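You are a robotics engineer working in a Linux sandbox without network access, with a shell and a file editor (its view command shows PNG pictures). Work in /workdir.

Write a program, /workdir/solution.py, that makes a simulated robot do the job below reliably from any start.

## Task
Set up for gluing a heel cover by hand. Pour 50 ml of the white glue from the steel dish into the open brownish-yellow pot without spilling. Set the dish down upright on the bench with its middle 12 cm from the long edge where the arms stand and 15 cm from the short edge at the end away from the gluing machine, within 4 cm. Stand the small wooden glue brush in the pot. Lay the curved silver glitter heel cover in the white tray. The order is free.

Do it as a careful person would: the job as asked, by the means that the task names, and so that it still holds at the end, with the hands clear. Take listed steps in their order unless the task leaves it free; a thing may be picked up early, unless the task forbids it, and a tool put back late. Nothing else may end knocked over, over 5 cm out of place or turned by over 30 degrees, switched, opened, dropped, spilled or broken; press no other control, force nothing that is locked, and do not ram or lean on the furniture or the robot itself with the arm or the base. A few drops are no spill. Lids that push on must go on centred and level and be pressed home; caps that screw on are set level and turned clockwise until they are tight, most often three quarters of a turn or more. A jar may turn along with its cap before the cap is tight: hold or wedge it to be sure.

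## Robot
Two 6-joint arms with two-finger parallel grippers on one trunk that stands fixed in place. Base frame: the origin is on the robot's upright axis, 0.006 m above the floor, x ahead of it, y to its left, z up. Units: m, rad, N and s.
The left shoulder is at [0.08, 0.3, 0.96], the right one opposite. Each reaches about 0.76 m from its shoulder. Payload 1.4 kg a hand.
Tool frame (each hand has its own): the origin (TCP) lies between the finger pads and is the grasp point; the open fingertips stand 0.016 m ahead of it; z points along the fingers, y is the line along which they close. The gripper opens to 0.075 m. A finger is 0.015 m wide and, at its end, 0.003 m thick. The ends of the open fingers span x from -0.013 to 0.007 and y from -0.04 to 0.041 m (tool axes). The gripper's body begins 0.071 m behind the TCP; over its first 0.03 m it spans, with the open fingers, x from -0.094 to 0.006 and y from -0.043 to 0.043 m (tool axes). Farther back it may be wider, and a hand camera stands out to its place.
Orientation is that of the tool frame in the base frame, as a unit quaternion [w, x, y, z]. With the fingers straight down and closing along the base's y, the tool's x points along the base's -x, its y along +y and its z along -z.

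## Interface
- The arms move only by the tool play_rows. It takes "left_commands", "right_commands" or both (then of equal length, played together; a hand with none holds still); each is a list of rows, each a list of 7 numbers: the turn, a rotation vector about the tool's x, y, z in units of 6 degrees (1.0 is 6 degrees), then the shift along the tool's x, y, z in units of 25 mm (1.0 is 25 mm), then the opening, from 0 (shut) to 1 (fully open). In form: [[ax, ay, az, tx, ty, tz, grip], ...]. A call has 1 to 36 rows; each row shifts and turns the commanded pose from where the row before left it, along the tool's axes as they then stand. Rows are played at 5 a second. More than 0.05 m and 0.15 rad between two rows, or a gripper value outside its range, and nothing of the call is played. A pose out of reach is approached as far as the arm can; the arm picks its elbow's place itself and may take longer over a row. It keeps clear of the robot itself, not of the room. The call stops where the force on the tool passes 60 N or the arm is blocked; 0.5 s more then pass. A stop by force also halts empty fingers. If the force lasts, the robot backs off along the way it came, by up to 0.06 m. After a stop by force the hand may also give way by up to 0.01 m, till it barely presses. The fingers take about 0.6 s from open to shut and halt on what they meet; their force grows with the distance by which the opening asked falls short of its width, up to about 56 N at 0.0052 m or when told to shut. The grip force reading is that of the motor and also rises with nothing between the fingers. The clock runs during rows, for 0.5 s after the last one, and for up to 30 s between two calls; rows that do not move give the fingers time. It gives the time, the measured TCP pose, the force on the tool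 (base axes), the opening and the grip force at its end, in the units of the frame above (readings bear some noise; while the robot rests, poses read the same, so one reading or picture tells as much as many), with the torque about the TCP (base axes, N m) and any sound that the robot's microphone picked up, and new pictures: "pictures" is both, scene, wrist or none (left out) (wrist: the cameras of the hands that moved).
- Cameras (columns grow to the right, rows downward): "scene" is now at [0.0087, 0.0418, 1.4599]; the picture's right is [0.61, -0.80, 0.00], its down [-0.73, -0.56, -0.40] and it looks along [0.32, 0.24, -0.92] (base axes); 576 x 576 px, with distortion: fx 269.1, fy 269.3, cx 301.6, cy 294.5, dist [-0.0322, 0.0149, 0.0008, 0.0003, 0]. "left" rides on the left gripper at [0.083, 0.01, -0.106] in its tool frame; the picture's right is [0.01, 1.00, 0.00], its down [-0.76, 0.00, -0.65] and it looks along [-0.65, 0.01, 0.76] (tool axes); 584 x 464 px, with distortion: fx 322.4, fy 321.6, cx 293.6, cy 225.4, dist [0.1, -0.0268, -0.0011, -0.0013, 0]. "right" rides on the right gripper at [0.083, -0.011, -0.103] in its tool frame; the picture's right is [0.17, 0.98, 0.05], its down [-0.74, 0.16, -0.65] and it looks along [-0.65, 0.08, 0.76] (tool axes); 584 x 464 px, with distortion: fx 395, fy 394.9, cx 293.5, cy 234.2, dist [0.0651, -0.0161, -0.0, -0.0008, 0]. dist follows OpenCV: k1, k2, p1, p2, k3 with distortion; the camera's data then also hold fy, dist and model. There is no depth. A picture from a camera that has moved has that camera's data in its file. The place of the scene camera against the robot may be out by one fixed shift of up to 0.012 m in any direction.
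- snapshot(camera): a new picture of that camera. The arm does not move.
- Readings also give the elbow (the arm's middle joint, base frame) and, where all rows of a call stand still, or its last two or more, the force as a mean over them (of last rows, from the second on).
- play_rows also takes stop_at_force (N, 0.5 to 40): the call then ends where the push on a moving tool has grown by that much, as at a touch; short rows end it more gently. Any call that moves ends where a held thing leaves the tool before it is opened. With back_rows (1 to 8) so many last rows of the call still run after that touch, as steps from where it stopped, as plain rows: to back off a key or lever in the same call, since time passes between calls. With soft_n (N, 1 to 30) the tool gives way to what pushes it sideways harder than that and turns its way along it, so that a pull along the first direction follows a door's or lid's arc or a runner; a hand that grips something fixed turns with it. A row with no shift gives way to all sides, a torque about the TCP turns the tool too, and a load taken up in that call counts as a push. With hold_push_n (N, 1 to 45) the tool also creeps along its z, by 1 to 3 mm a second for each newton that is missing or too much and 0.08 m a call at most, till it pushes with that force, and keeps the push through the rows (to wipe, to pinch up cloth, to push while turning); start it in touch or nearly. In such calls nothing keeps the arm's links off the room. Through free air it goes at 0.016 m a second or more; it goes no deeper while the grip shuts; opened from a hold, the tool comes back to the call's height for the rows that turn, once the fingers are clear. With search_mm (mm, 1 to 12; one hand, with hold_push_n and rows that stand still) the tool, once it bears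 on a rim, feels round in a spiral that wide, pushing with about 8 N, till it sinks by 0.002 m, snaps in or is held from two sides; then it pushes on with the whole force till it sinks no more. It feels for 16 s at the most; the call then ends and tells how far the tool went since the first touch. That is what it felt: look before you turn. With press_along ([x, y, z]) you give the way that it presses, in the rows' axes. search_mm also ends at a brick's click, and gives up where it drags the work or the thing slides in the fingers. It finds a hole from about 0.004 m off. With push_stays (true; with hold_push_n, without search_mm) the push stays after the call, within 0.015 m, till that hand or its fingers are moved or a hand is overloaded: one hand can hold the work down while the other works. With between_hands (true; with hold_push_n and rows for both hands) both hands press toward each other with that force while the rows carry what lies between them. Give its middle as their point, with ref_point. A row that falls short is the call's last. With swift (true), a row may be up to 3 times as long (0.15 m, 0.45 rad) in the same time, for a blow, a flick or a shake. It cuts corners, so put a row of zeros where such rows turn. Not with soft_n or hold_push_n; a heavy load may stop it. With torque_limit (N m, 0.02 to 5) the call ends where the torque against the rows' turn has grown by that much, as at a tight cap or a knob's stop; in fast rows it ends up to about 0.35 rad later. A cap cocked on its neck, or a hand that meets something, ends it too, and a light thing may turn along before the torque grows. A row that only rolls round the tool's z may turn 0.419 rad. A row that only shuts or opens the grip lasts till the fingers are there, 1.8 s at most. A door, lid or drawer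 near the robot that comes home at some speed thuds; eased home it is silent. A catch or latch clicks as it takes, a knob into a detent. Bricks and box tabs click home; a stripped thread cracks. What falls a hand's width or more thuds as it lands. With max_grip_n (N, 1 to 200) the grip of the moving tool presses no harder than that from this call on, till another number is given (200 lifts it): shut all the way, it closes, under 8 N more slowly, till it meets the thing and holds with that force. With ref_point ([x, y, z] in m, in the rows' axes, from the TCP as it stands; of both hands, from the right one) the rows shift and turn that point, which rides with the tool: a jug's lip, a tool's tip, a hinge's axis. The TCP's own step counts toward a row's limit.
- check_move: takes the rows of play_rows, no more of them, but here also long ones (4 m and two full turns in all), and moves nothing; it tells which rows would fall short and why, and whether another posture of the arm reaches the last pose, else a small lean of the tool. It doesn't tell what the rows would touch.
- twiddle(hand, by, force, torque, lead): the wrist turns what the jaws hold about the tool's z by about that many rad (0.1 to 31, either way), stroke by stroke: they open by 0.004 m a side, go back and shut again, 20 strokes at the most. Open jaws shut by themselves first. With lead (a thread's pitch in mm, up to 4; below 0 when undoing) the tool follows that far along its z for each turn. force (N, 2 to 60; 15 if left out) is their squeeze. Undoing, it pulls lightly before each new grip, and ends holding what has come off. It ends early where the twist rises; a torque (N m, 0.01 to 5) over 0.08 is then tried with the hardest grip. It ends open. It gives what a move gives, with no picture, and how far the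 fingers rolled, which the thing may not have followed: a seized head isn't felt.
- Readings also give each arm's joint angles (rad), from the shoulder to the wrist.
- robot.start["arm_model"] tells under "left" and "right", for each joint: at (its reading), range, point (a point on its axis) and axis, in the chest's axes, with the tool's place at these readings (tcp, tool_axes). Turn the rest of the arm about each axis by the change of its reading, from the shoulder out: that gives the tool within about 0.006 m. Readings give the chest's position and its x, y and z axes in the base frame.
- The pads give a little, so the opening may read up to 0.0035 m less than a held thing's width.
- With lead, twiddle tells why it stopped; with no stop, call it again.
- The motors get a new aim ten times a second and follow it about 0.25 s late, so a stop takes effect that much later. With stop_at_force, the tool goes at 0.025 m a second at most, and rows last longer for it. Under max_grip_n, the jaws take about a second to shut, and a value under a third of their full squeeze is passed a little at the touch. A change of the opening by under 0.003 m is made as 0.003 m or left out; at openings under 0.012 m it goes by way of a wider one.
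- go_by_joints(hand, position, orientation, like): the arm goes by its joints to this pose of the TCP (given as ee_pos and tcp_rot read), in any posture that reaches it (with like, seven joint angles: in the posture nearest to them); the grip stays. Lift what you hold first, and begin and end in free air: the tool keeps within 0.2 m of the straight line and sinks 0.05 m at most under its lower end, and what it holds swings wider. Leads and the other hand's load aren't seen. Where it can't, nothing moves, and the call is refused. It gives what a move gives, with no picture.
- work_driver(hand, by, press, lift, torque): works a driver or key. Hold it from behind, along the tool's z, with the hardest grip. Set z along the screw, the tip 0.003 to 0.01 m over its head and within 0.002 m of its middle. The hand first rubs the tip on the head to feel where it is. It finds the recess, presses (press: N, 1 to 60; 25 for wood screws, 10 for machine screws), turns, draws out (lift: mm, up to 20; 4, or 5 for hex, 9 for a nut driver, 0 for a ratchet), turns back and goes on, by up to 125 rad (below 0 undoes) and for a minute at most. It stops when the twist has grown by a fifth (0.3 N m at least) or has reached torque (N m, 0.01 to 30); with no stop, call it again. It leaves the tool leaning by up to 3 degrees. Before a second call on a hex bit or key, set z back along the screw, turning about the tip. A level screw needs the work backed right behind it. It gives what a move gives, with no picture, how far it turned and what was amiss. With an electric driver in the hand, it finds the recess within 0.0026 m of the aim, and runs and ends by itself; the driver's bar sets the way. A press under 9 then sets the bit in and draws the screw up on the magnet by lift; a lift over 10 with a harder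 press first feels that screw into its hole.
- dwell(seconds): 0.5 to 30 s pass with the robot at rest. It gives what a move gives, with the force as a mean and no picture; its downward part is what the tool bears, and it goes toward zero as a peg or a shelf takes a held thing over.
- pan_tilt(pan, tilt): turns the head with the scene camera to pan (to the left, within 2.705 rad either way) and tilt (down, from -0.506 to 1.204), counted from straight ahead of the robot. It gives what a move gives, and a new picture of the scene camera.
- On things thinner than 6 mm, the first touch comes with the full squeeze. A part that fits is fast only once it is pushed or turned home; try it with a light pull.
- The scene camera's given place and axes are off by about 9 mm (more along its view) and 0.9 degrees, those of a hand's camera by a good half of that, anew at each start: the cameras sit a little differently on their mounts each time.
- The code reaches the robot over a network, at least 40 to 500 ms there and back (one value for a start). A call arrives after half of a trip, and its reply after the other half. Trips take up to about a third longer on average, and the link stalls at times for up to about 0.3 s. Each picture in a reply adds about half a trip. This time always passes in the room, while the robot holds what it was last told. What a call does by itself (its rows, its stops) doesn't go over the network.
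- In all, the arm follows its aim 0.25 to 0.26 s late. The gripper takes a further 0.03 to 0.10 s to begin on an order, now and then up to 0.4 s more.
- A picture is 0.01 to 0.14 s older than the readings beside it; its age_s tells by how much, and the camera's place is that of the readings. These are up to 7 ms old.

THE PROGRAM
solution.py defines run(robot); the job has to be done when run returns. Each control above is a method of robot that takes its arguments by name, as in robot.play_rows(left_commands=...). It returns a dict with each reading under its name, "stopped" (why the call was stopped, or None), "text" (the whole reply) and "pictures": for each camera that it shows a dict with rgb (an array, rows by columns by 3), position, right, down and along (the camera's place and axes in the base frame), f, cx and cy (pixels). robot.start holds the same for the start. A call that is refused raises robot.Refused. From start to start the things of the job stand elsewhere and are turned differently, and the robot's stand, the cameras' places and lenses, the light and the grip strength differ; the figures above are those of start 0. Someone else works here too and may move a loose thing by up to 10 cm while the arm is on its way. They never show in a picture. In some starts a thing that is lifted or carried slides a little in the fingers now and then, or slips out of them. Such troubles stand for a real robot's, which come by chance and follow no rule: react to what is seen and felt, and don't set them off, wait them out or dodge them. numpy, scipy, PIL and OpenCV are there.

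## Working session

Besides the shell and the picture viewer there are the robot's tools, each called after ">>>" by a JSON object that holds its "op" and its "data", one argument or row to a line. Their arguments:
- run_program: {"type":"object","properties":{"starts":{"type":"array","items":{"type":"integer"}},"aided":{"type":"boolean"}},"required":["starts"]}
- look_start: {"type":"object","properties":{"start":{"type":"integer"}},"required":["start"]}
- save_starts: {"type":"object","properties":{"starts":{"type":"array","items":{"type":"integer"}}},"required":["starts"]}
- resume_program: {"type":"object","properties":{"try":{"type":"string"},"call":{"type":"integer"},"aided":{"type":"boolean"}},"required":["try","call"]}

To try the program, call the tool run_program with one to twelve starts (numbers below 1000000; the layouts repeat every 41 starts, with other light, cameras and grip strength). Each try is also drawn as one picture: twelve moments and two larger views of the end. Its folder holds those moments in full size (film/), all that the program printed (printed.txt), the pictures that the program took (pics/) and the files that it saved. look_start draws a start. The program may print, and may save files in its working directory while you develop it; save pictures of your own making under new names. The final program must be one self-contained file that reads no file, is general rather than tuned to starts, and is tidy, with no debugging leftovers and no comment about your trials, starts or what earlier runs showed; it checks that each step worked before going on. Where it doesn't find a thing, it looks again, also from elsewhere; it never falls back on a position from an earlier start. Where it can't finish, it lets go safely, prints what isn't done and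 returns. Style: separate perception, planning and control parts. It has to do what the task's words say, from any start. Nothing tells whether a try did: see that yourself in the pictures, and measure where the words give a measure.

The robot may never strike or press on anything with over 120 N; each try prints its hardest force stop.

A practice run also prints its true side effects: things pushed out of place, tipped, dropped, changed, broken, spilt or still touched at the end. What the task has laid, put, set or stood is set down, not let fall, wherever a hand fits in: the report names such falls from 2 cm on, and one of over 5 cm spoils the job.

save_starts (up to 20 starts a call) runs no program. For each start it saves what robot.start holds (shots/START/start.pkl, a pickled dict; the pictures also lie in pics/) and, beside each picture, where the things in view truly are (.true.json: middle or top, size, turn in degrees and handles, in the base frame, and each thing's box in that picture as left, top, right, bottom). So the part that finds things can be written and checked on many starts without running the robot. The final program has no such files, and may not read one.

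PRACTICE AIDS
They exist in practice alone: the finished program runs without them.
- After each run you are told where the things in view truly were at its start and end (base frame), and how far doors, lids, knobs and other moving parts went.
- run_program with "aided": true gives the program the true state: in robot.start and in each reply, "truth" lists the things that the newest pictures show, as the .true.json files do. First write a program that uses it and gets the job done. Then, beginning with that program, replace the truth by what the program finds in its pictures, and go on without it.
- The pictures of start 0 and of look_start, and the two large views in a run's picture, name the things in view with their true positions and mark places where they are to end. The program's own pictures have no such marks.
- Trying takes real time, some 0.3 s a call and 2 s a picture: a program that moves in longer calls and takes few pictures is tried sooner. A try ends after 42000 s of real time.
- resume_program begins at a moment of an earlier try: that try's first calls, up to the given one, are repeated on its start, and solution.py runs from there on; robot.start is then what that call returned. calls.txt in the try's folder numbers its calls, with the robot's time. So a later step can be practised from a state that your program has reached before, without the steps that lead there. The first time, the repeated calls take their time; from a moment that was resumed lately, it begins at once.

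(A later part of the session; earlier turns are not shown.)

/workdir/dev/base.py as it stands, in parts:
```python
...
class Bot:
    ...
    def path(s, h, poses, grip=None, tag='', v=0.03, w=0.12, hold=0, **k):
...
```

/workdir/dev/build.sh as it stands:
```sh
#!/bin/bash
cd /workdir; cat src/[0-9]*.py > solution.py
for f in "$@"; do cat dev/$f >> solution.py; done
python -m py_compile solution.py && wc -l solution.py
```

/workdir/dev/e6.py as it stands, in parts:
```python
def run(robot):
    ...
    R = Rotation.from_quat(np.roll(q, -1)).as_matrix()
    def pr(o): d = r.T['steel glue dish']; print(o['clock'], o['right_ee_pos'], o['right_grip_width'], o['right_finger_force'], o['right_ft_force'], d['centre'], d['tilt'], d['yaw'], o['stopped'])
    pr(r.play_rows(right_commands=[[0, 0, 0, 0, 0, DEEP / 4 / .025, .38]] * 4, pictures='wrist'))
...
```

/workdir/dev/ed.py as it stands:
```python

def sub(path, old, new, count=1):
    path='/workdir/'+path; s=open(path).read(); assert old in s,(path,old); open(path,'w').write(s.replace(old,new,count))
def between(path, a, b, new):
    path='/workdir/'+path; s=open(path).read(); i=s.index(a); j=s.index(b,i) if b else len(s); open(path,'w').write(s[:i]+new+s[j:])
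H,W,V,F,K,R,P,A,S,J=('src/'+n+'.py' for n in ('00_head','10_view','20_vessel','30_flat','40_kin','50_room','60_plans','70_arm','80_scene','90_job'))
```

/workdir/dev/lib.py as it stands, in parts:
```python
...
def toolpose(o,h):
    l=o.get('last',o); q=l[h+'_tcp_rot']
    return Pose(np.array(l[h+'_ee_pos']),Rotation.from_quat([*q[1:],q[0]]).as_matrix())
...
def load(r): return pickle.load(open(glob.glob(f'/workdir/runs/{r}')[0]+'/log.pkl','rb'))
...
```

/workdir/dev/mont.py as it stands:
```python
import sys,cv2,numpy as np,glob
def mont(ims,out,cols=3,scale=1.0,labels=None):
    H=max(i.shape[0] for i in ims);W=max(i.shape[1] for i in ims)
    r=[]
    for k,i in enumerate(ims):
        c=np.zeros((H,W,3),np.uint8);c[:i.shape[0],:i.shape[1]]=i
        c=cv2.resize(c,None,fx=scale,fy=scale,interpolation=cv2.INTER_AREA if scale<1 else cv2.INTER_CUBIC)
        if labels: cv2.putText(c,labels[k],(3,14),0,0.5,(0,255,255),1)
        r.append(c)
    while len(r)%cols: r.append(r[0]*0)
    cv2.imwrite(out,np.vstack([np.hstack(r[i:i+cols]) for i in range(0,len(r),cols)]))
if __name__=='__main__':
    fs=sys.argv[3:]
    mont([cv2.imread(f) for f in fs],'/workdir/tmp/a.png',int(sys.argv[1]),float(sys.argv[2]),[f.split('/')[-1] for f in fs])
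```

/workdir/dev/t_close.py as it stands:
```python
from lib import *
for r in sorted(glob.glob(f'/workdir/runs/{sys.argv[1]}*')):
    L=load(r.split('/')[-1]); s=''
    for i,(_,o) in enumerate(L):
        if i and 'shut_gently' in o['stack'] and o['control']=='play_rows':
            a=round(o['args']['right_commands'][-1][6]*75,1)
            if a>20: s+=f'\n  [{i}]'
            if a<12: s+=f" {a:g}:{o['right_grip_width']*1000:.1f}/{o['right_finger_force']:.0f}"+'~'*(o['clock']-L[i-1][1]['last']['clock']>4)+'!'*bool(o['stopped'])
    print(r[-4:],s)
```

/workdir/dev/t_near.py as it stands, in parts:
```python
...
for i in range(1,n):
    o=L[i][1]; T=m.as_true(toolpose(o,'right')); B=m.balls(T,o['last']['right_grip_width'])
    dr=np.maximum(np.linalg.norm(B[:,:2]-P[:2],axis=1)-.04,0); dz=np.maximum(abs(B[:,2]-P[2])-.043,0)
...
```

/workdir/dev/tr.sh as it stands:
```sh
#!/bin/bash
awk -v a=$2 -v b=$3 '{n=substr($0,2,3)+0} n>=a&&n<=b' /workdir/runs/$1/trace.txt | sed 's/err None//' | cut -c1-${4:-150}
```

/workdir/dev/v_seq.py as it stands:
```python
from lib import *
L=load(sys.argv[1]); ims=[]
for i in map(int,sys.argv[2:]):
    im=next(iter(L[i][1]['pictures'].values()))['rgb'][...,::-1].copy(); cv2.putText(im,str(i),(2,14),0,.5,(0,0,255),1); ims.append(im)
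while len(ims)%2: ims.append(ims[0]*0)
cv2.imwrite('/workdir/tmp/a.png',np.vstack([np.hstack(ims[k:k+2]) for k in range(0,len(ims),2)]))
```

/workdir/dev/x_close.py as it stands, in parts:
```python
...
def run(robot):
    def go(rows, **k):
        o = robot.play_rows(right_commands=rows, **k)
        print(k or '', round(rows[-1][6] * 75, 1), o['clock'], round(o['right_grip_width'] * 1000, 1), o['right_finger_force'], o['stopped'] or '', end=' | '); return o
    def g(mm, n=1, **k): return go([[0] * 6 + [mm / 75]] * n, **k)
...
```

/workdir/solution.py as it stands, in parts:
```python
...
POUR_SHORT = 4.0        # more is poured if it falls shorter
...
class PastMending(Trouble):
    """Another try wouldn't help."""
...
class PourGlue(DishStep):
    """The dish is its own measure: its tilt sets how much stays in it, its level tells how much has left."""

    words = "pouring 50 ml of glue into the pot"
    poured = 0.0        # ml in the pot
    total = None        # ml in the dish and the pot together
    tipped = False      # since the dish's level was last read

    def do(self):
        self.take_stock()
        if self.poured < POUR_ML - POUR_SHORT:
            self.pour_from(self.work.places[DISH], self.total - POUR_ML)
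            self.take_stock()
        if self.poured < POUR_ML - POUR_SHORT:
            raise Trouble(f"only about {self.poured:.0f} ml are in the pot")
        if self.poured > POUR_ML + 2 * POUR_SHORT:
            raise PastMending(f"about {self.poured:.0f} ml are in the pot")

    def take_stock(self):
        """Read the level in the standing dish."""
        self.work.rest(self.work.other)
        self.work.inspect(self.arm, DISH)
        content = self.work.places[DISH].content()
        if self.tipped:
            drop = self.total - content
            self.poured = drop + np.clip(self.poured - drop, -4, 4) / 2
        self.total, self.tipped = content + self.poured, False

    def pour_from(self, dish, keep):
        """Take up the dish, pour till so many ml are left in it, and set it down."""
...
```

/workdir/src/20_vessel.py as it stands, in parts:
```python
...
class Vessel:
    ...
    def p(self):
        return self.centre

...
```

```bash
cd /workdir && cp tmp/final_v2.py solution.py; dev/tr.sh 038_start3903 16 135 170 | grep -v "set_grip None right lag" ; OMP_NUM_THREADS=1 python dev/t_close.py 038_start3903; sed -n 44,50p runs/038_start3903/calls.txt | cut -c1-200
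```

```text
[ 18   46.5] note dish [ 0.614 -0.213  0.74 ] d 0.19 sup 0.86 lev 22.2 ml 82.3 shore 0.46 err [-0.7  0.8 -9.8] [-3.   5.2]
[ 21   49.0] note dish [ 0.613 -0.211  0.741] d 0.2 sup 0.88 lev 22.2 ml 82.3 shore 0.45 err [-2.1  2.7 -9.4] [-2.8  5. ]
[ 26   53.5] note dish [ 0.613 -0.212  0.74 ] d 0.18 sup 0.86 lev 22.2 ml 82.3 shore 0.42 err [ -1.9   2.  -10.1] [-2.8  5.2]
[ 45   73.3] hold 21.8 axis [ 0.  -0.6] g 4.2 trim [ 8.9  1.3 14.6] lag [-2.9 -0.1 -2.9]
[ 47   77.3] !! play Trouble the right arm stopped: stopped in row 8 (right hand): the held thing left the tool; the commanded pose is now the measured one
[ 47   77.3] RECOVER Trouble('the right arm stopped: stopped in row 8 (right hand): the held thing left the tool; the commanded pose is now the measured one')
[ 47   77.3] ===== pouring 50 ml of glue into the pot
[ 50   83.9] note dish [ 0.583 -0.233  0.742] d 0.21 sup 0.85 lev 24.0 ml 72.8 shore 0.69 err [-0.6  4.7 -7.7] [-2.   1.6]
[ 52   90.1] note dish [ 0.589 -0.235  0.752] d 0.22 sup 0.90 lev 23.6 ml 75.0 shore 0.70 err [4.8 3.1 2.3] [-1.9  5.1]
[ 54   93.1] note pot [ 0.517 -0.071  0.779] d 0.24 sup 0.79 err [11.5 -0.7  7.4] [-0.7  6.5]
[ 57  103.2] note pot [ 0.518 -0.07   0.778] d 0.44 sup 0.96 err [13.4  0.1  5.8] [-1.4 -1.5]
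[ 57  103.2] watch offset [ 8.6 -4.2  3.1] cam []
[ 57  103.2] plan_dish (1.48, 33, False) 2.1s
[ 61  110.6] note dish [ 0.582 -0.238  0.741] d 0.2 sup 0.88 lev 23.6 ml 75.0 shore 0.47 err [-1.5 -0.  -9.4] [-2.3  5.5]
[ 66  114.8] note dish [ 0.582 -0.237  0.741] d 0.2 sup 0.94 lev 23.6 ml 75.0 shore 0.44 err [-1.7  1.5 -9.2] [-2.4  5.4]
[ 71  119.3] note dish [ 0.582 -0.237  0.74 ] d 0.18 sup 0.90 lev 23.6 ml 75.0 shore 0.42 err [-1.7  0.7 -9.9] [-2.4  5.5]
[ 95  147.6] hold 20.6 axis [1.1 0.7] g 3.6 trim [12.6  0.8 15.7] lag [1.5 0.3 2.7]
[ 97  150.6] !! play Trouble the right arm stopped: stopped in row 7 (right hand): the held thing left the tool; the commanded pose is now the measured one
[ 97  150.6] RECOVER Trouble('the right arm stopped: stopped in row 7 (right hand): the held thing left the tool; the commanded pose is now the measured one')
[ 97  150.6] ===== pouring 50 ml of glue into the pot
[100  159.0] note dish [ 0.552 -0.247  0.755] d 0.2 sup 0.87 lev 24.0 ml 72.8 shore 0.88 err [3.2 1.4 5.3] [-2.2  5.3]
[102  161.8] note pot [ 0.515 -0.069  0.78 ] d 0.24 sup 0.81 err [10.2  0.8  7.8] [-1.1  6.5]
[105  171.1] note pot [ 0.517 -0.071  0.78 ] d 0.44 sup 0.98 err [12.3 -0.6  7.6] [-1.1 -1.4]
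[105  171.1] watch offset [ 6.5 -2.9  3.3] cam []
[105  171.1] plan_dish (1.48, 33, False) 2.1s
[110  179.4] note dish [ 0.547 -0.248  0.742] d 0.2 sup 0.91 lev 24.0 ml 72.8 shore 0.47 err [-1.5 -0.3 -7.9] [-2.  6.]
[112  180.7] note dish [ 0.547 -0.248  0.742] d 0.2 sup 0.91 lev 24.0 ml 72.8 shore 0.44 err [-2.1 -0.  -7.8] [-2.  6.]
[116  184.2] note dish [ 0.547 -0.246  0.742] d 0.18 sup 0.91 lev 24.0 ml 72.8 shore 0.42 err [-1.8  2.1 -7.9] [-2.1  5.9]
[134  202.4] hold 21.1 axis [2.4 0.5] g 4.4 trim [12.3  2.5 13.2] lag [1.9 0.2 1.5]
3903 
  [31] 9.7:10.1/0 9.7:10.1/0 6.4:6.2/0 6.4:6.2/0 2.9:4.8/12 2.9:4.7/13 0:4.3/54 0:4.2/54
  [76] 9.7:10.1/0 9.7:10.1/0 6.4:6.2/0 6.4:6.2/0 2.9:4.1/9 2.9:4.1/9 0:4.1/9~ 0:4.1/10 2:4.0/17 2:4.0/17 0:3.6/52 0:3.6/53
  [119] 9.7:10.3/0 9.7:10.3/0 6.4:5.4/0 6.4:5.4/0 2.1:4.7/21 2.1:4.7/22 0:4.5/53 0:4.4/53
44 73.3 s play_rows
45 73.3 s snapshot
46 76.5 s play_rows
47 77.3 s go_by_joints
48 81.5 s play_rows
49 83.9 s play_rows
50 83.9 s snapshot
```

```bash
cd /workdir && cat > dev/t_slip.py <<'EOF'
from lib import *
for a in sys.argv[1:]:
    r,ii=a.split(':'); L=load(r); print(r)
    for i in map(int,ii.split(',')):
        o=L[i][1]; l=o['last']; T=toolpose(o,'right')
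        rows=o['args'].get('right_commands'); 
        print(i,o['control'],o['stack'].split('/')[-4:-1],l['clock'],T.p.round(3),'z',T.R[:,2].round(2),'y',T.R[:,1].round(2),'F',l['right_ft_force'],'g',l['right_grip_width'],l['right_finger_force'],rows and len(rows),rows and (np.sum(rows,0)[:6]*[6,6,6,25,25,25]).round(0))
        if o.get('stopped'): print('   ',o['text'][:420].replace('\n',' | '), '...', [x for x in o['text'].split('\n') if 'sound' in x or 'heard' in x])
EOF
cd dev; OMP_NUM_THREADS=1 python t_slip.py 038_start3903:41,42,43,44,46,47,94,96,97,133,135,136,137; OMP_NUM_THREADS=1 python v_seq.py 038_start3903 45 95 134 136
```

```text
038_start3903
41 play_rows ['set_grip', 'g', 'play'] 69.5 [ 0.573 -0.244  0.753] z [ 0.45 -0.21 -0.87] y [0.7  0.69 0.19] F [0.6, 0.7, 0.7] g 0.0043 53.7 1 [0. 0. 0. 0. 0. 0.]
42 play_rows ['set_grip', 'g', 'play'] 70.3 [ 0.573 -0.244  0.753] z [ 0.45 -0.21 -0.87] y [0.7  0.69 0.19] F [0.2, -0.3, -0.1] g 0.0042 53.5 1 [0. 0. 0. 0. 0. 0.]
43 play_rows ['follow', 'g', 'play'] 71.9 [ 0.563 -0.246  0.763] z [ 0.41 -0.21 -0.89] y [0.7  0.69 0.16] F [3.8, 0.7, -4.3] g 0.0042 52.8 5 [  0.  -0.  -0. -12.   5. -22.]
44 play_rows ['follow', 'g', 'play'] 73.3 [ 0.573 -0.244  0.78 ] z [ 0.41 -0.21 -0.89] y [0.7  0.69 0.16] F [-0.8, -0.9, -3.2] g 0.0042 53.1 4 [ -0.   0.   0. -12.  12. -10.]
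46 play_rows ['follow', 'g', 'play'] 76.5 [ 0.58  -0.244  0.866] z [ 0.39 -0.23 -0.89] y [0.71 0.69 0.14] F [-0.3, -0.1, 0.3] g 0.0 41.2 8 [  2.   1.  -1. -36.  14. -69.]
    clock: 76.5 | left_ee_pos: [0.4475, 0.0641, 1.0974] | left_tcp_rot: [0.204, 0.813, 0.539, 0.081] | left_ft_force: [0.9, -0.4, 1.6] | left_moment: [0.02, 0.0, 0.03] | left_grip_width: 0.075 | left_finger_force: 0.2 | left_joint angles: [0.648, 0.463, 0.0, 0.845, 1.393, 1.588, -1.326] | left_elbow: [0.1699, 0.217, 1.1962] | right_ee_pos: [0.5795, -0.2443, 0.8658] | right_tcp_rot: [0.231, 0.391, 0.891, -0.025] | right_ft_force: [-0.3, -0.1,  ... []
47 go_by_joints ['g', 'play', 'stay'] 77.3 [ 0.58  -0.244  0.866] z [ 0.39 -0.22 -0.89] y [0.71 0.69 0.14] F [-0.3, -0.3, 0.1] g 0.0 40.8 None None
94 play_rows ['follow', 'g', 'play'] 147.6 [ 0.54  -0.258  0.784] z [ 0.35 -0.34 -0.87] y [0.85 0.5  0.15] F [-1.1, -1.1, -1.5] g 0.0036 53.1 2 [-0. -0. -0. -2.  4. -1.]
96 play_rows ['follow', 'g', 'play'] 149.8 [ 0.549 -0.257  0.856] z [ 0.36 -0.34 -0.87] y [0.86 0.49 0.17] F [1.4, -0.1, -2.7] g 0.0 41.0 8 [  1.   1.  -0. -38.  15. -70.]
    clock: 149.8 | left_ee_pos: [0.4364, 0.0693, 1.0971] | left_tcp_rot: [0.217, 0.808, 0.542, 0.075] | left_ft_force: [-1.3, 1.4, -1.0] | left_moment: [0.02, 0.07, 0.06] | left_grip_width: 0.075 | left_finger_force: 0.1 | left_joint angles: [0.646, 0.368, 0.0, 0.988, 1.321, 1.571, -1.314] | left_elbow: [0.1521, 0.231, 1.2061] | right_ee_pos: [0.5486, -0.257, 0.856] | right_tcp_rot: [0.251, 0.502, 0.826, -0.052] | right_ft_force: [1.4, -0.1,  ... []
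97 go_by_joints ['g', 'play', 'stay'] 150.6 [ 0.548 -0.258  0.856] z [ 0.36 -0.34 -0.87] y [0.86 0.49 0.16] F [0.3, -0.4, -0.1] g 0.0 40.9 None None
133 play_rows ['follow', 'g', 'play'] 202.4 [ 0.501 -0.254  0.784] z [ 0.26 -0.45 -0.85] y [0.95 0.27 0.15] F [-1.7, -1.1, -3.4] g 0.0044 53.3 2 [-0. -0. -0. -1.  3. -3.]
135 play_rows ['follow', 'g', 'play'] 205.1 [ 0.502 -0.255  0.862] z [ 0.26 -0.46 -0.85] y [0.95 0.27 0.14] F [0.4, 0.3, -4.3] g 0.0044 52.6 8 [  0.   0.   0. -40.  15. -67.]
136 snapshot ['measure_hold', 'g', 'look'] 205.1 [ 0.502 -0.255  0.862] z [ 0.26 -0.46 -0.85] y [0.95 0.27 0.14] F [0.4, 0.3, -4.3] g 0.0044 52.6 None None
137 play_rows ['follow', 'g', 'play'] 211.0 [ 0.558 -0.15   0.896] z [ 0.33  0.28 -0.9 ] y [-0.15  0.96  0.24] F [-6.9, -1.3, -2.4] g 0.0044 53.0 25 [-40.  25. -73.   4. 108.  -6.]
```

View /workdir/tmp/a.png

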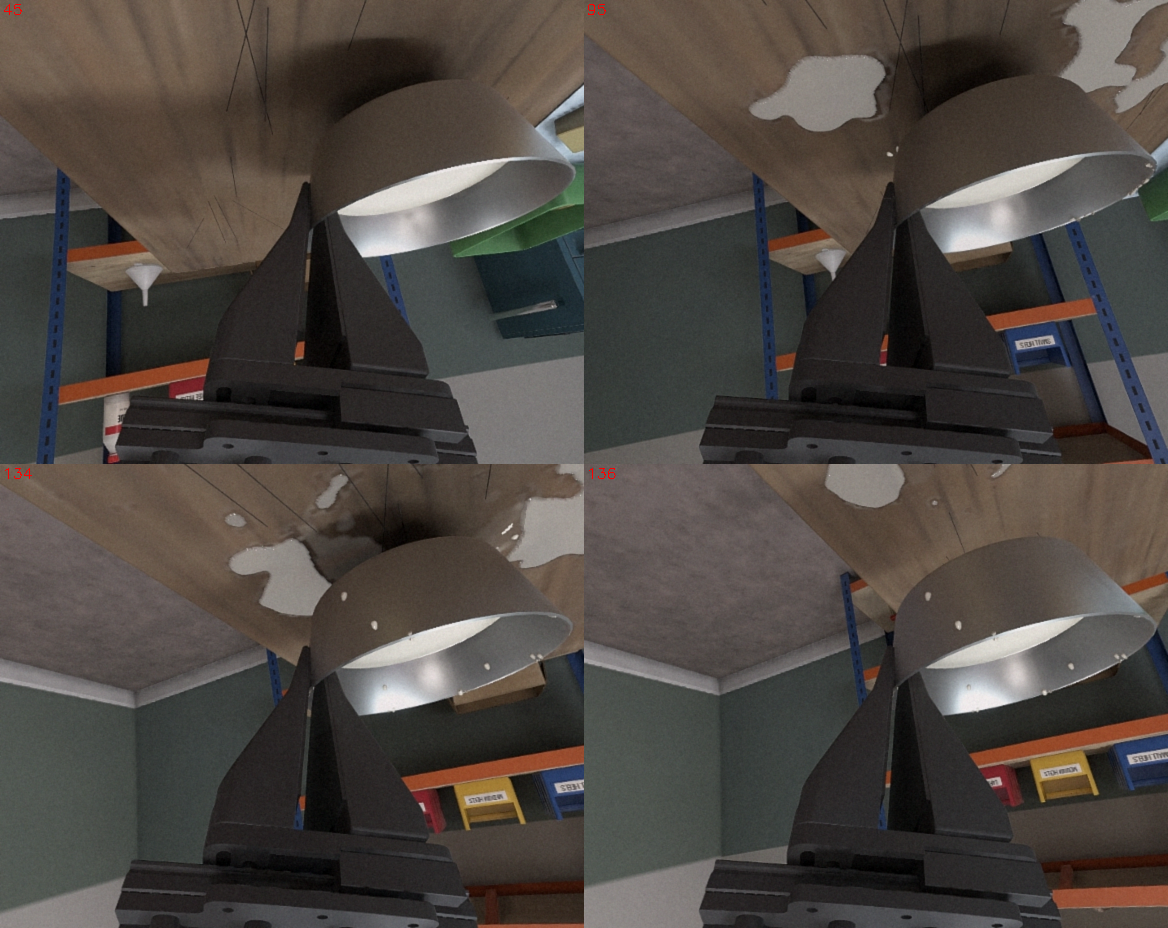

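```bash
cd /workdir && cat > tmp/e.py <<'EOF'
import sys; sys.path.insert(0,'dev')
from ed import *
sub(J,'''    words = "pouring 50 ml of glue into the pot"
    poured = 0.0        # ml in the pot
''','''    words = "pouring 50 ml of glue into the pot without spilling"
    poured = 0.0        # ml in the pot
    spilt = 0.0         # ml that have left the dish while it wasn't pouring
''')
sub(J,'''            raise PastMending(f"about {self.poured:.0f} ml are in the pot")
''','''            raise PastMending(f"about {self.poured:.0f} ml have left the dish")
        if self.spilt > POUR_SHORT:
            raise PastMending(f"the glue is in the pot, but about {self.spilt:.0f} ml more were spilt")
''')
sub(J,'''            self.poured = drop + np.clip(self.poured - drop, -4, 4) / 2
''','''            self.poured = drop + np.clip(self.poured - drop, -4, 4) / 2
        elif self.total is not None:
            self.spilt += self.total - self.poured - content
''')
EOF
python tmp/e.py && dev/build.sh && cp solution.py tmp/final_v3.py && diff tmp/final_v2.py solution.py; grep -nE "open\(|pickle|print\(|import " solution.py
```

```text
2362 solution.py
2137c2137
<     words = "pouring 50 ml of glue into the pot"
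---
>     words = "pouring 50 ml of glue into the pot without spilling"
2138a2139
>     spilt = 0.0         # ml that have left the dish while it wasn't pouring
2150c2151,2153
<             raise PastMending(f"about {self.poured:.0f} ml are in the pot")
---
>             raise PastMending(f"about {self.poured:.0f} ml have left the dish")
>         if self.spilt > POUR_SHORT:
>             raise PastMending(f"the glue is in the pot, but about {self.spilt:.0f} ml more were spilt")
2159a2163,2164
>         elif self.total is not None:
>             self.spilt += self.total - self.poured - content
10:import copy
11:import itertools
12:import math
13:from collections import namedtuple
14:from contextlib import suppress
15:from math import radians
17:import cv2
18:import numpy as np
19:from scipy.optimize import brentq, least_squares, minimize
20:from scipy.spatial.transform import Rotation
2358:        print(f"Not done: {step.words}: {trouble}." if trouble else f"Done: {step.words}.")
```

```bash
cd /workdir && for f in runs/03[357]*/trace.txt; do awk '/===== pouring/{p=1;l=""} p&&/note dish/{match($0,/ml [0-9.]+/); l=substr($0,RSTART+3,RLENGTH-3)} p&&/note pot/{s=s" "l; n++; p=0} END{if(n>1)print FILENAME, s}' $f; done
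```

```text
runs/035_start1100/trace.txt  75.4 77.4
runs/035_start1233/trace.txt  86.2 85.9 87.2 87.5
runs/035_start1573/trace.txt  78.5 77.0
runs/035_start1829/trace.txt  89.3 88.8 89.0
runs/035_start1937/trace.txt  79.6 44.4
runs/035_start2038/trace.txt  77.0 40.4 39.3
runs/035_start2139/trace.txt  80.9 80.2
```

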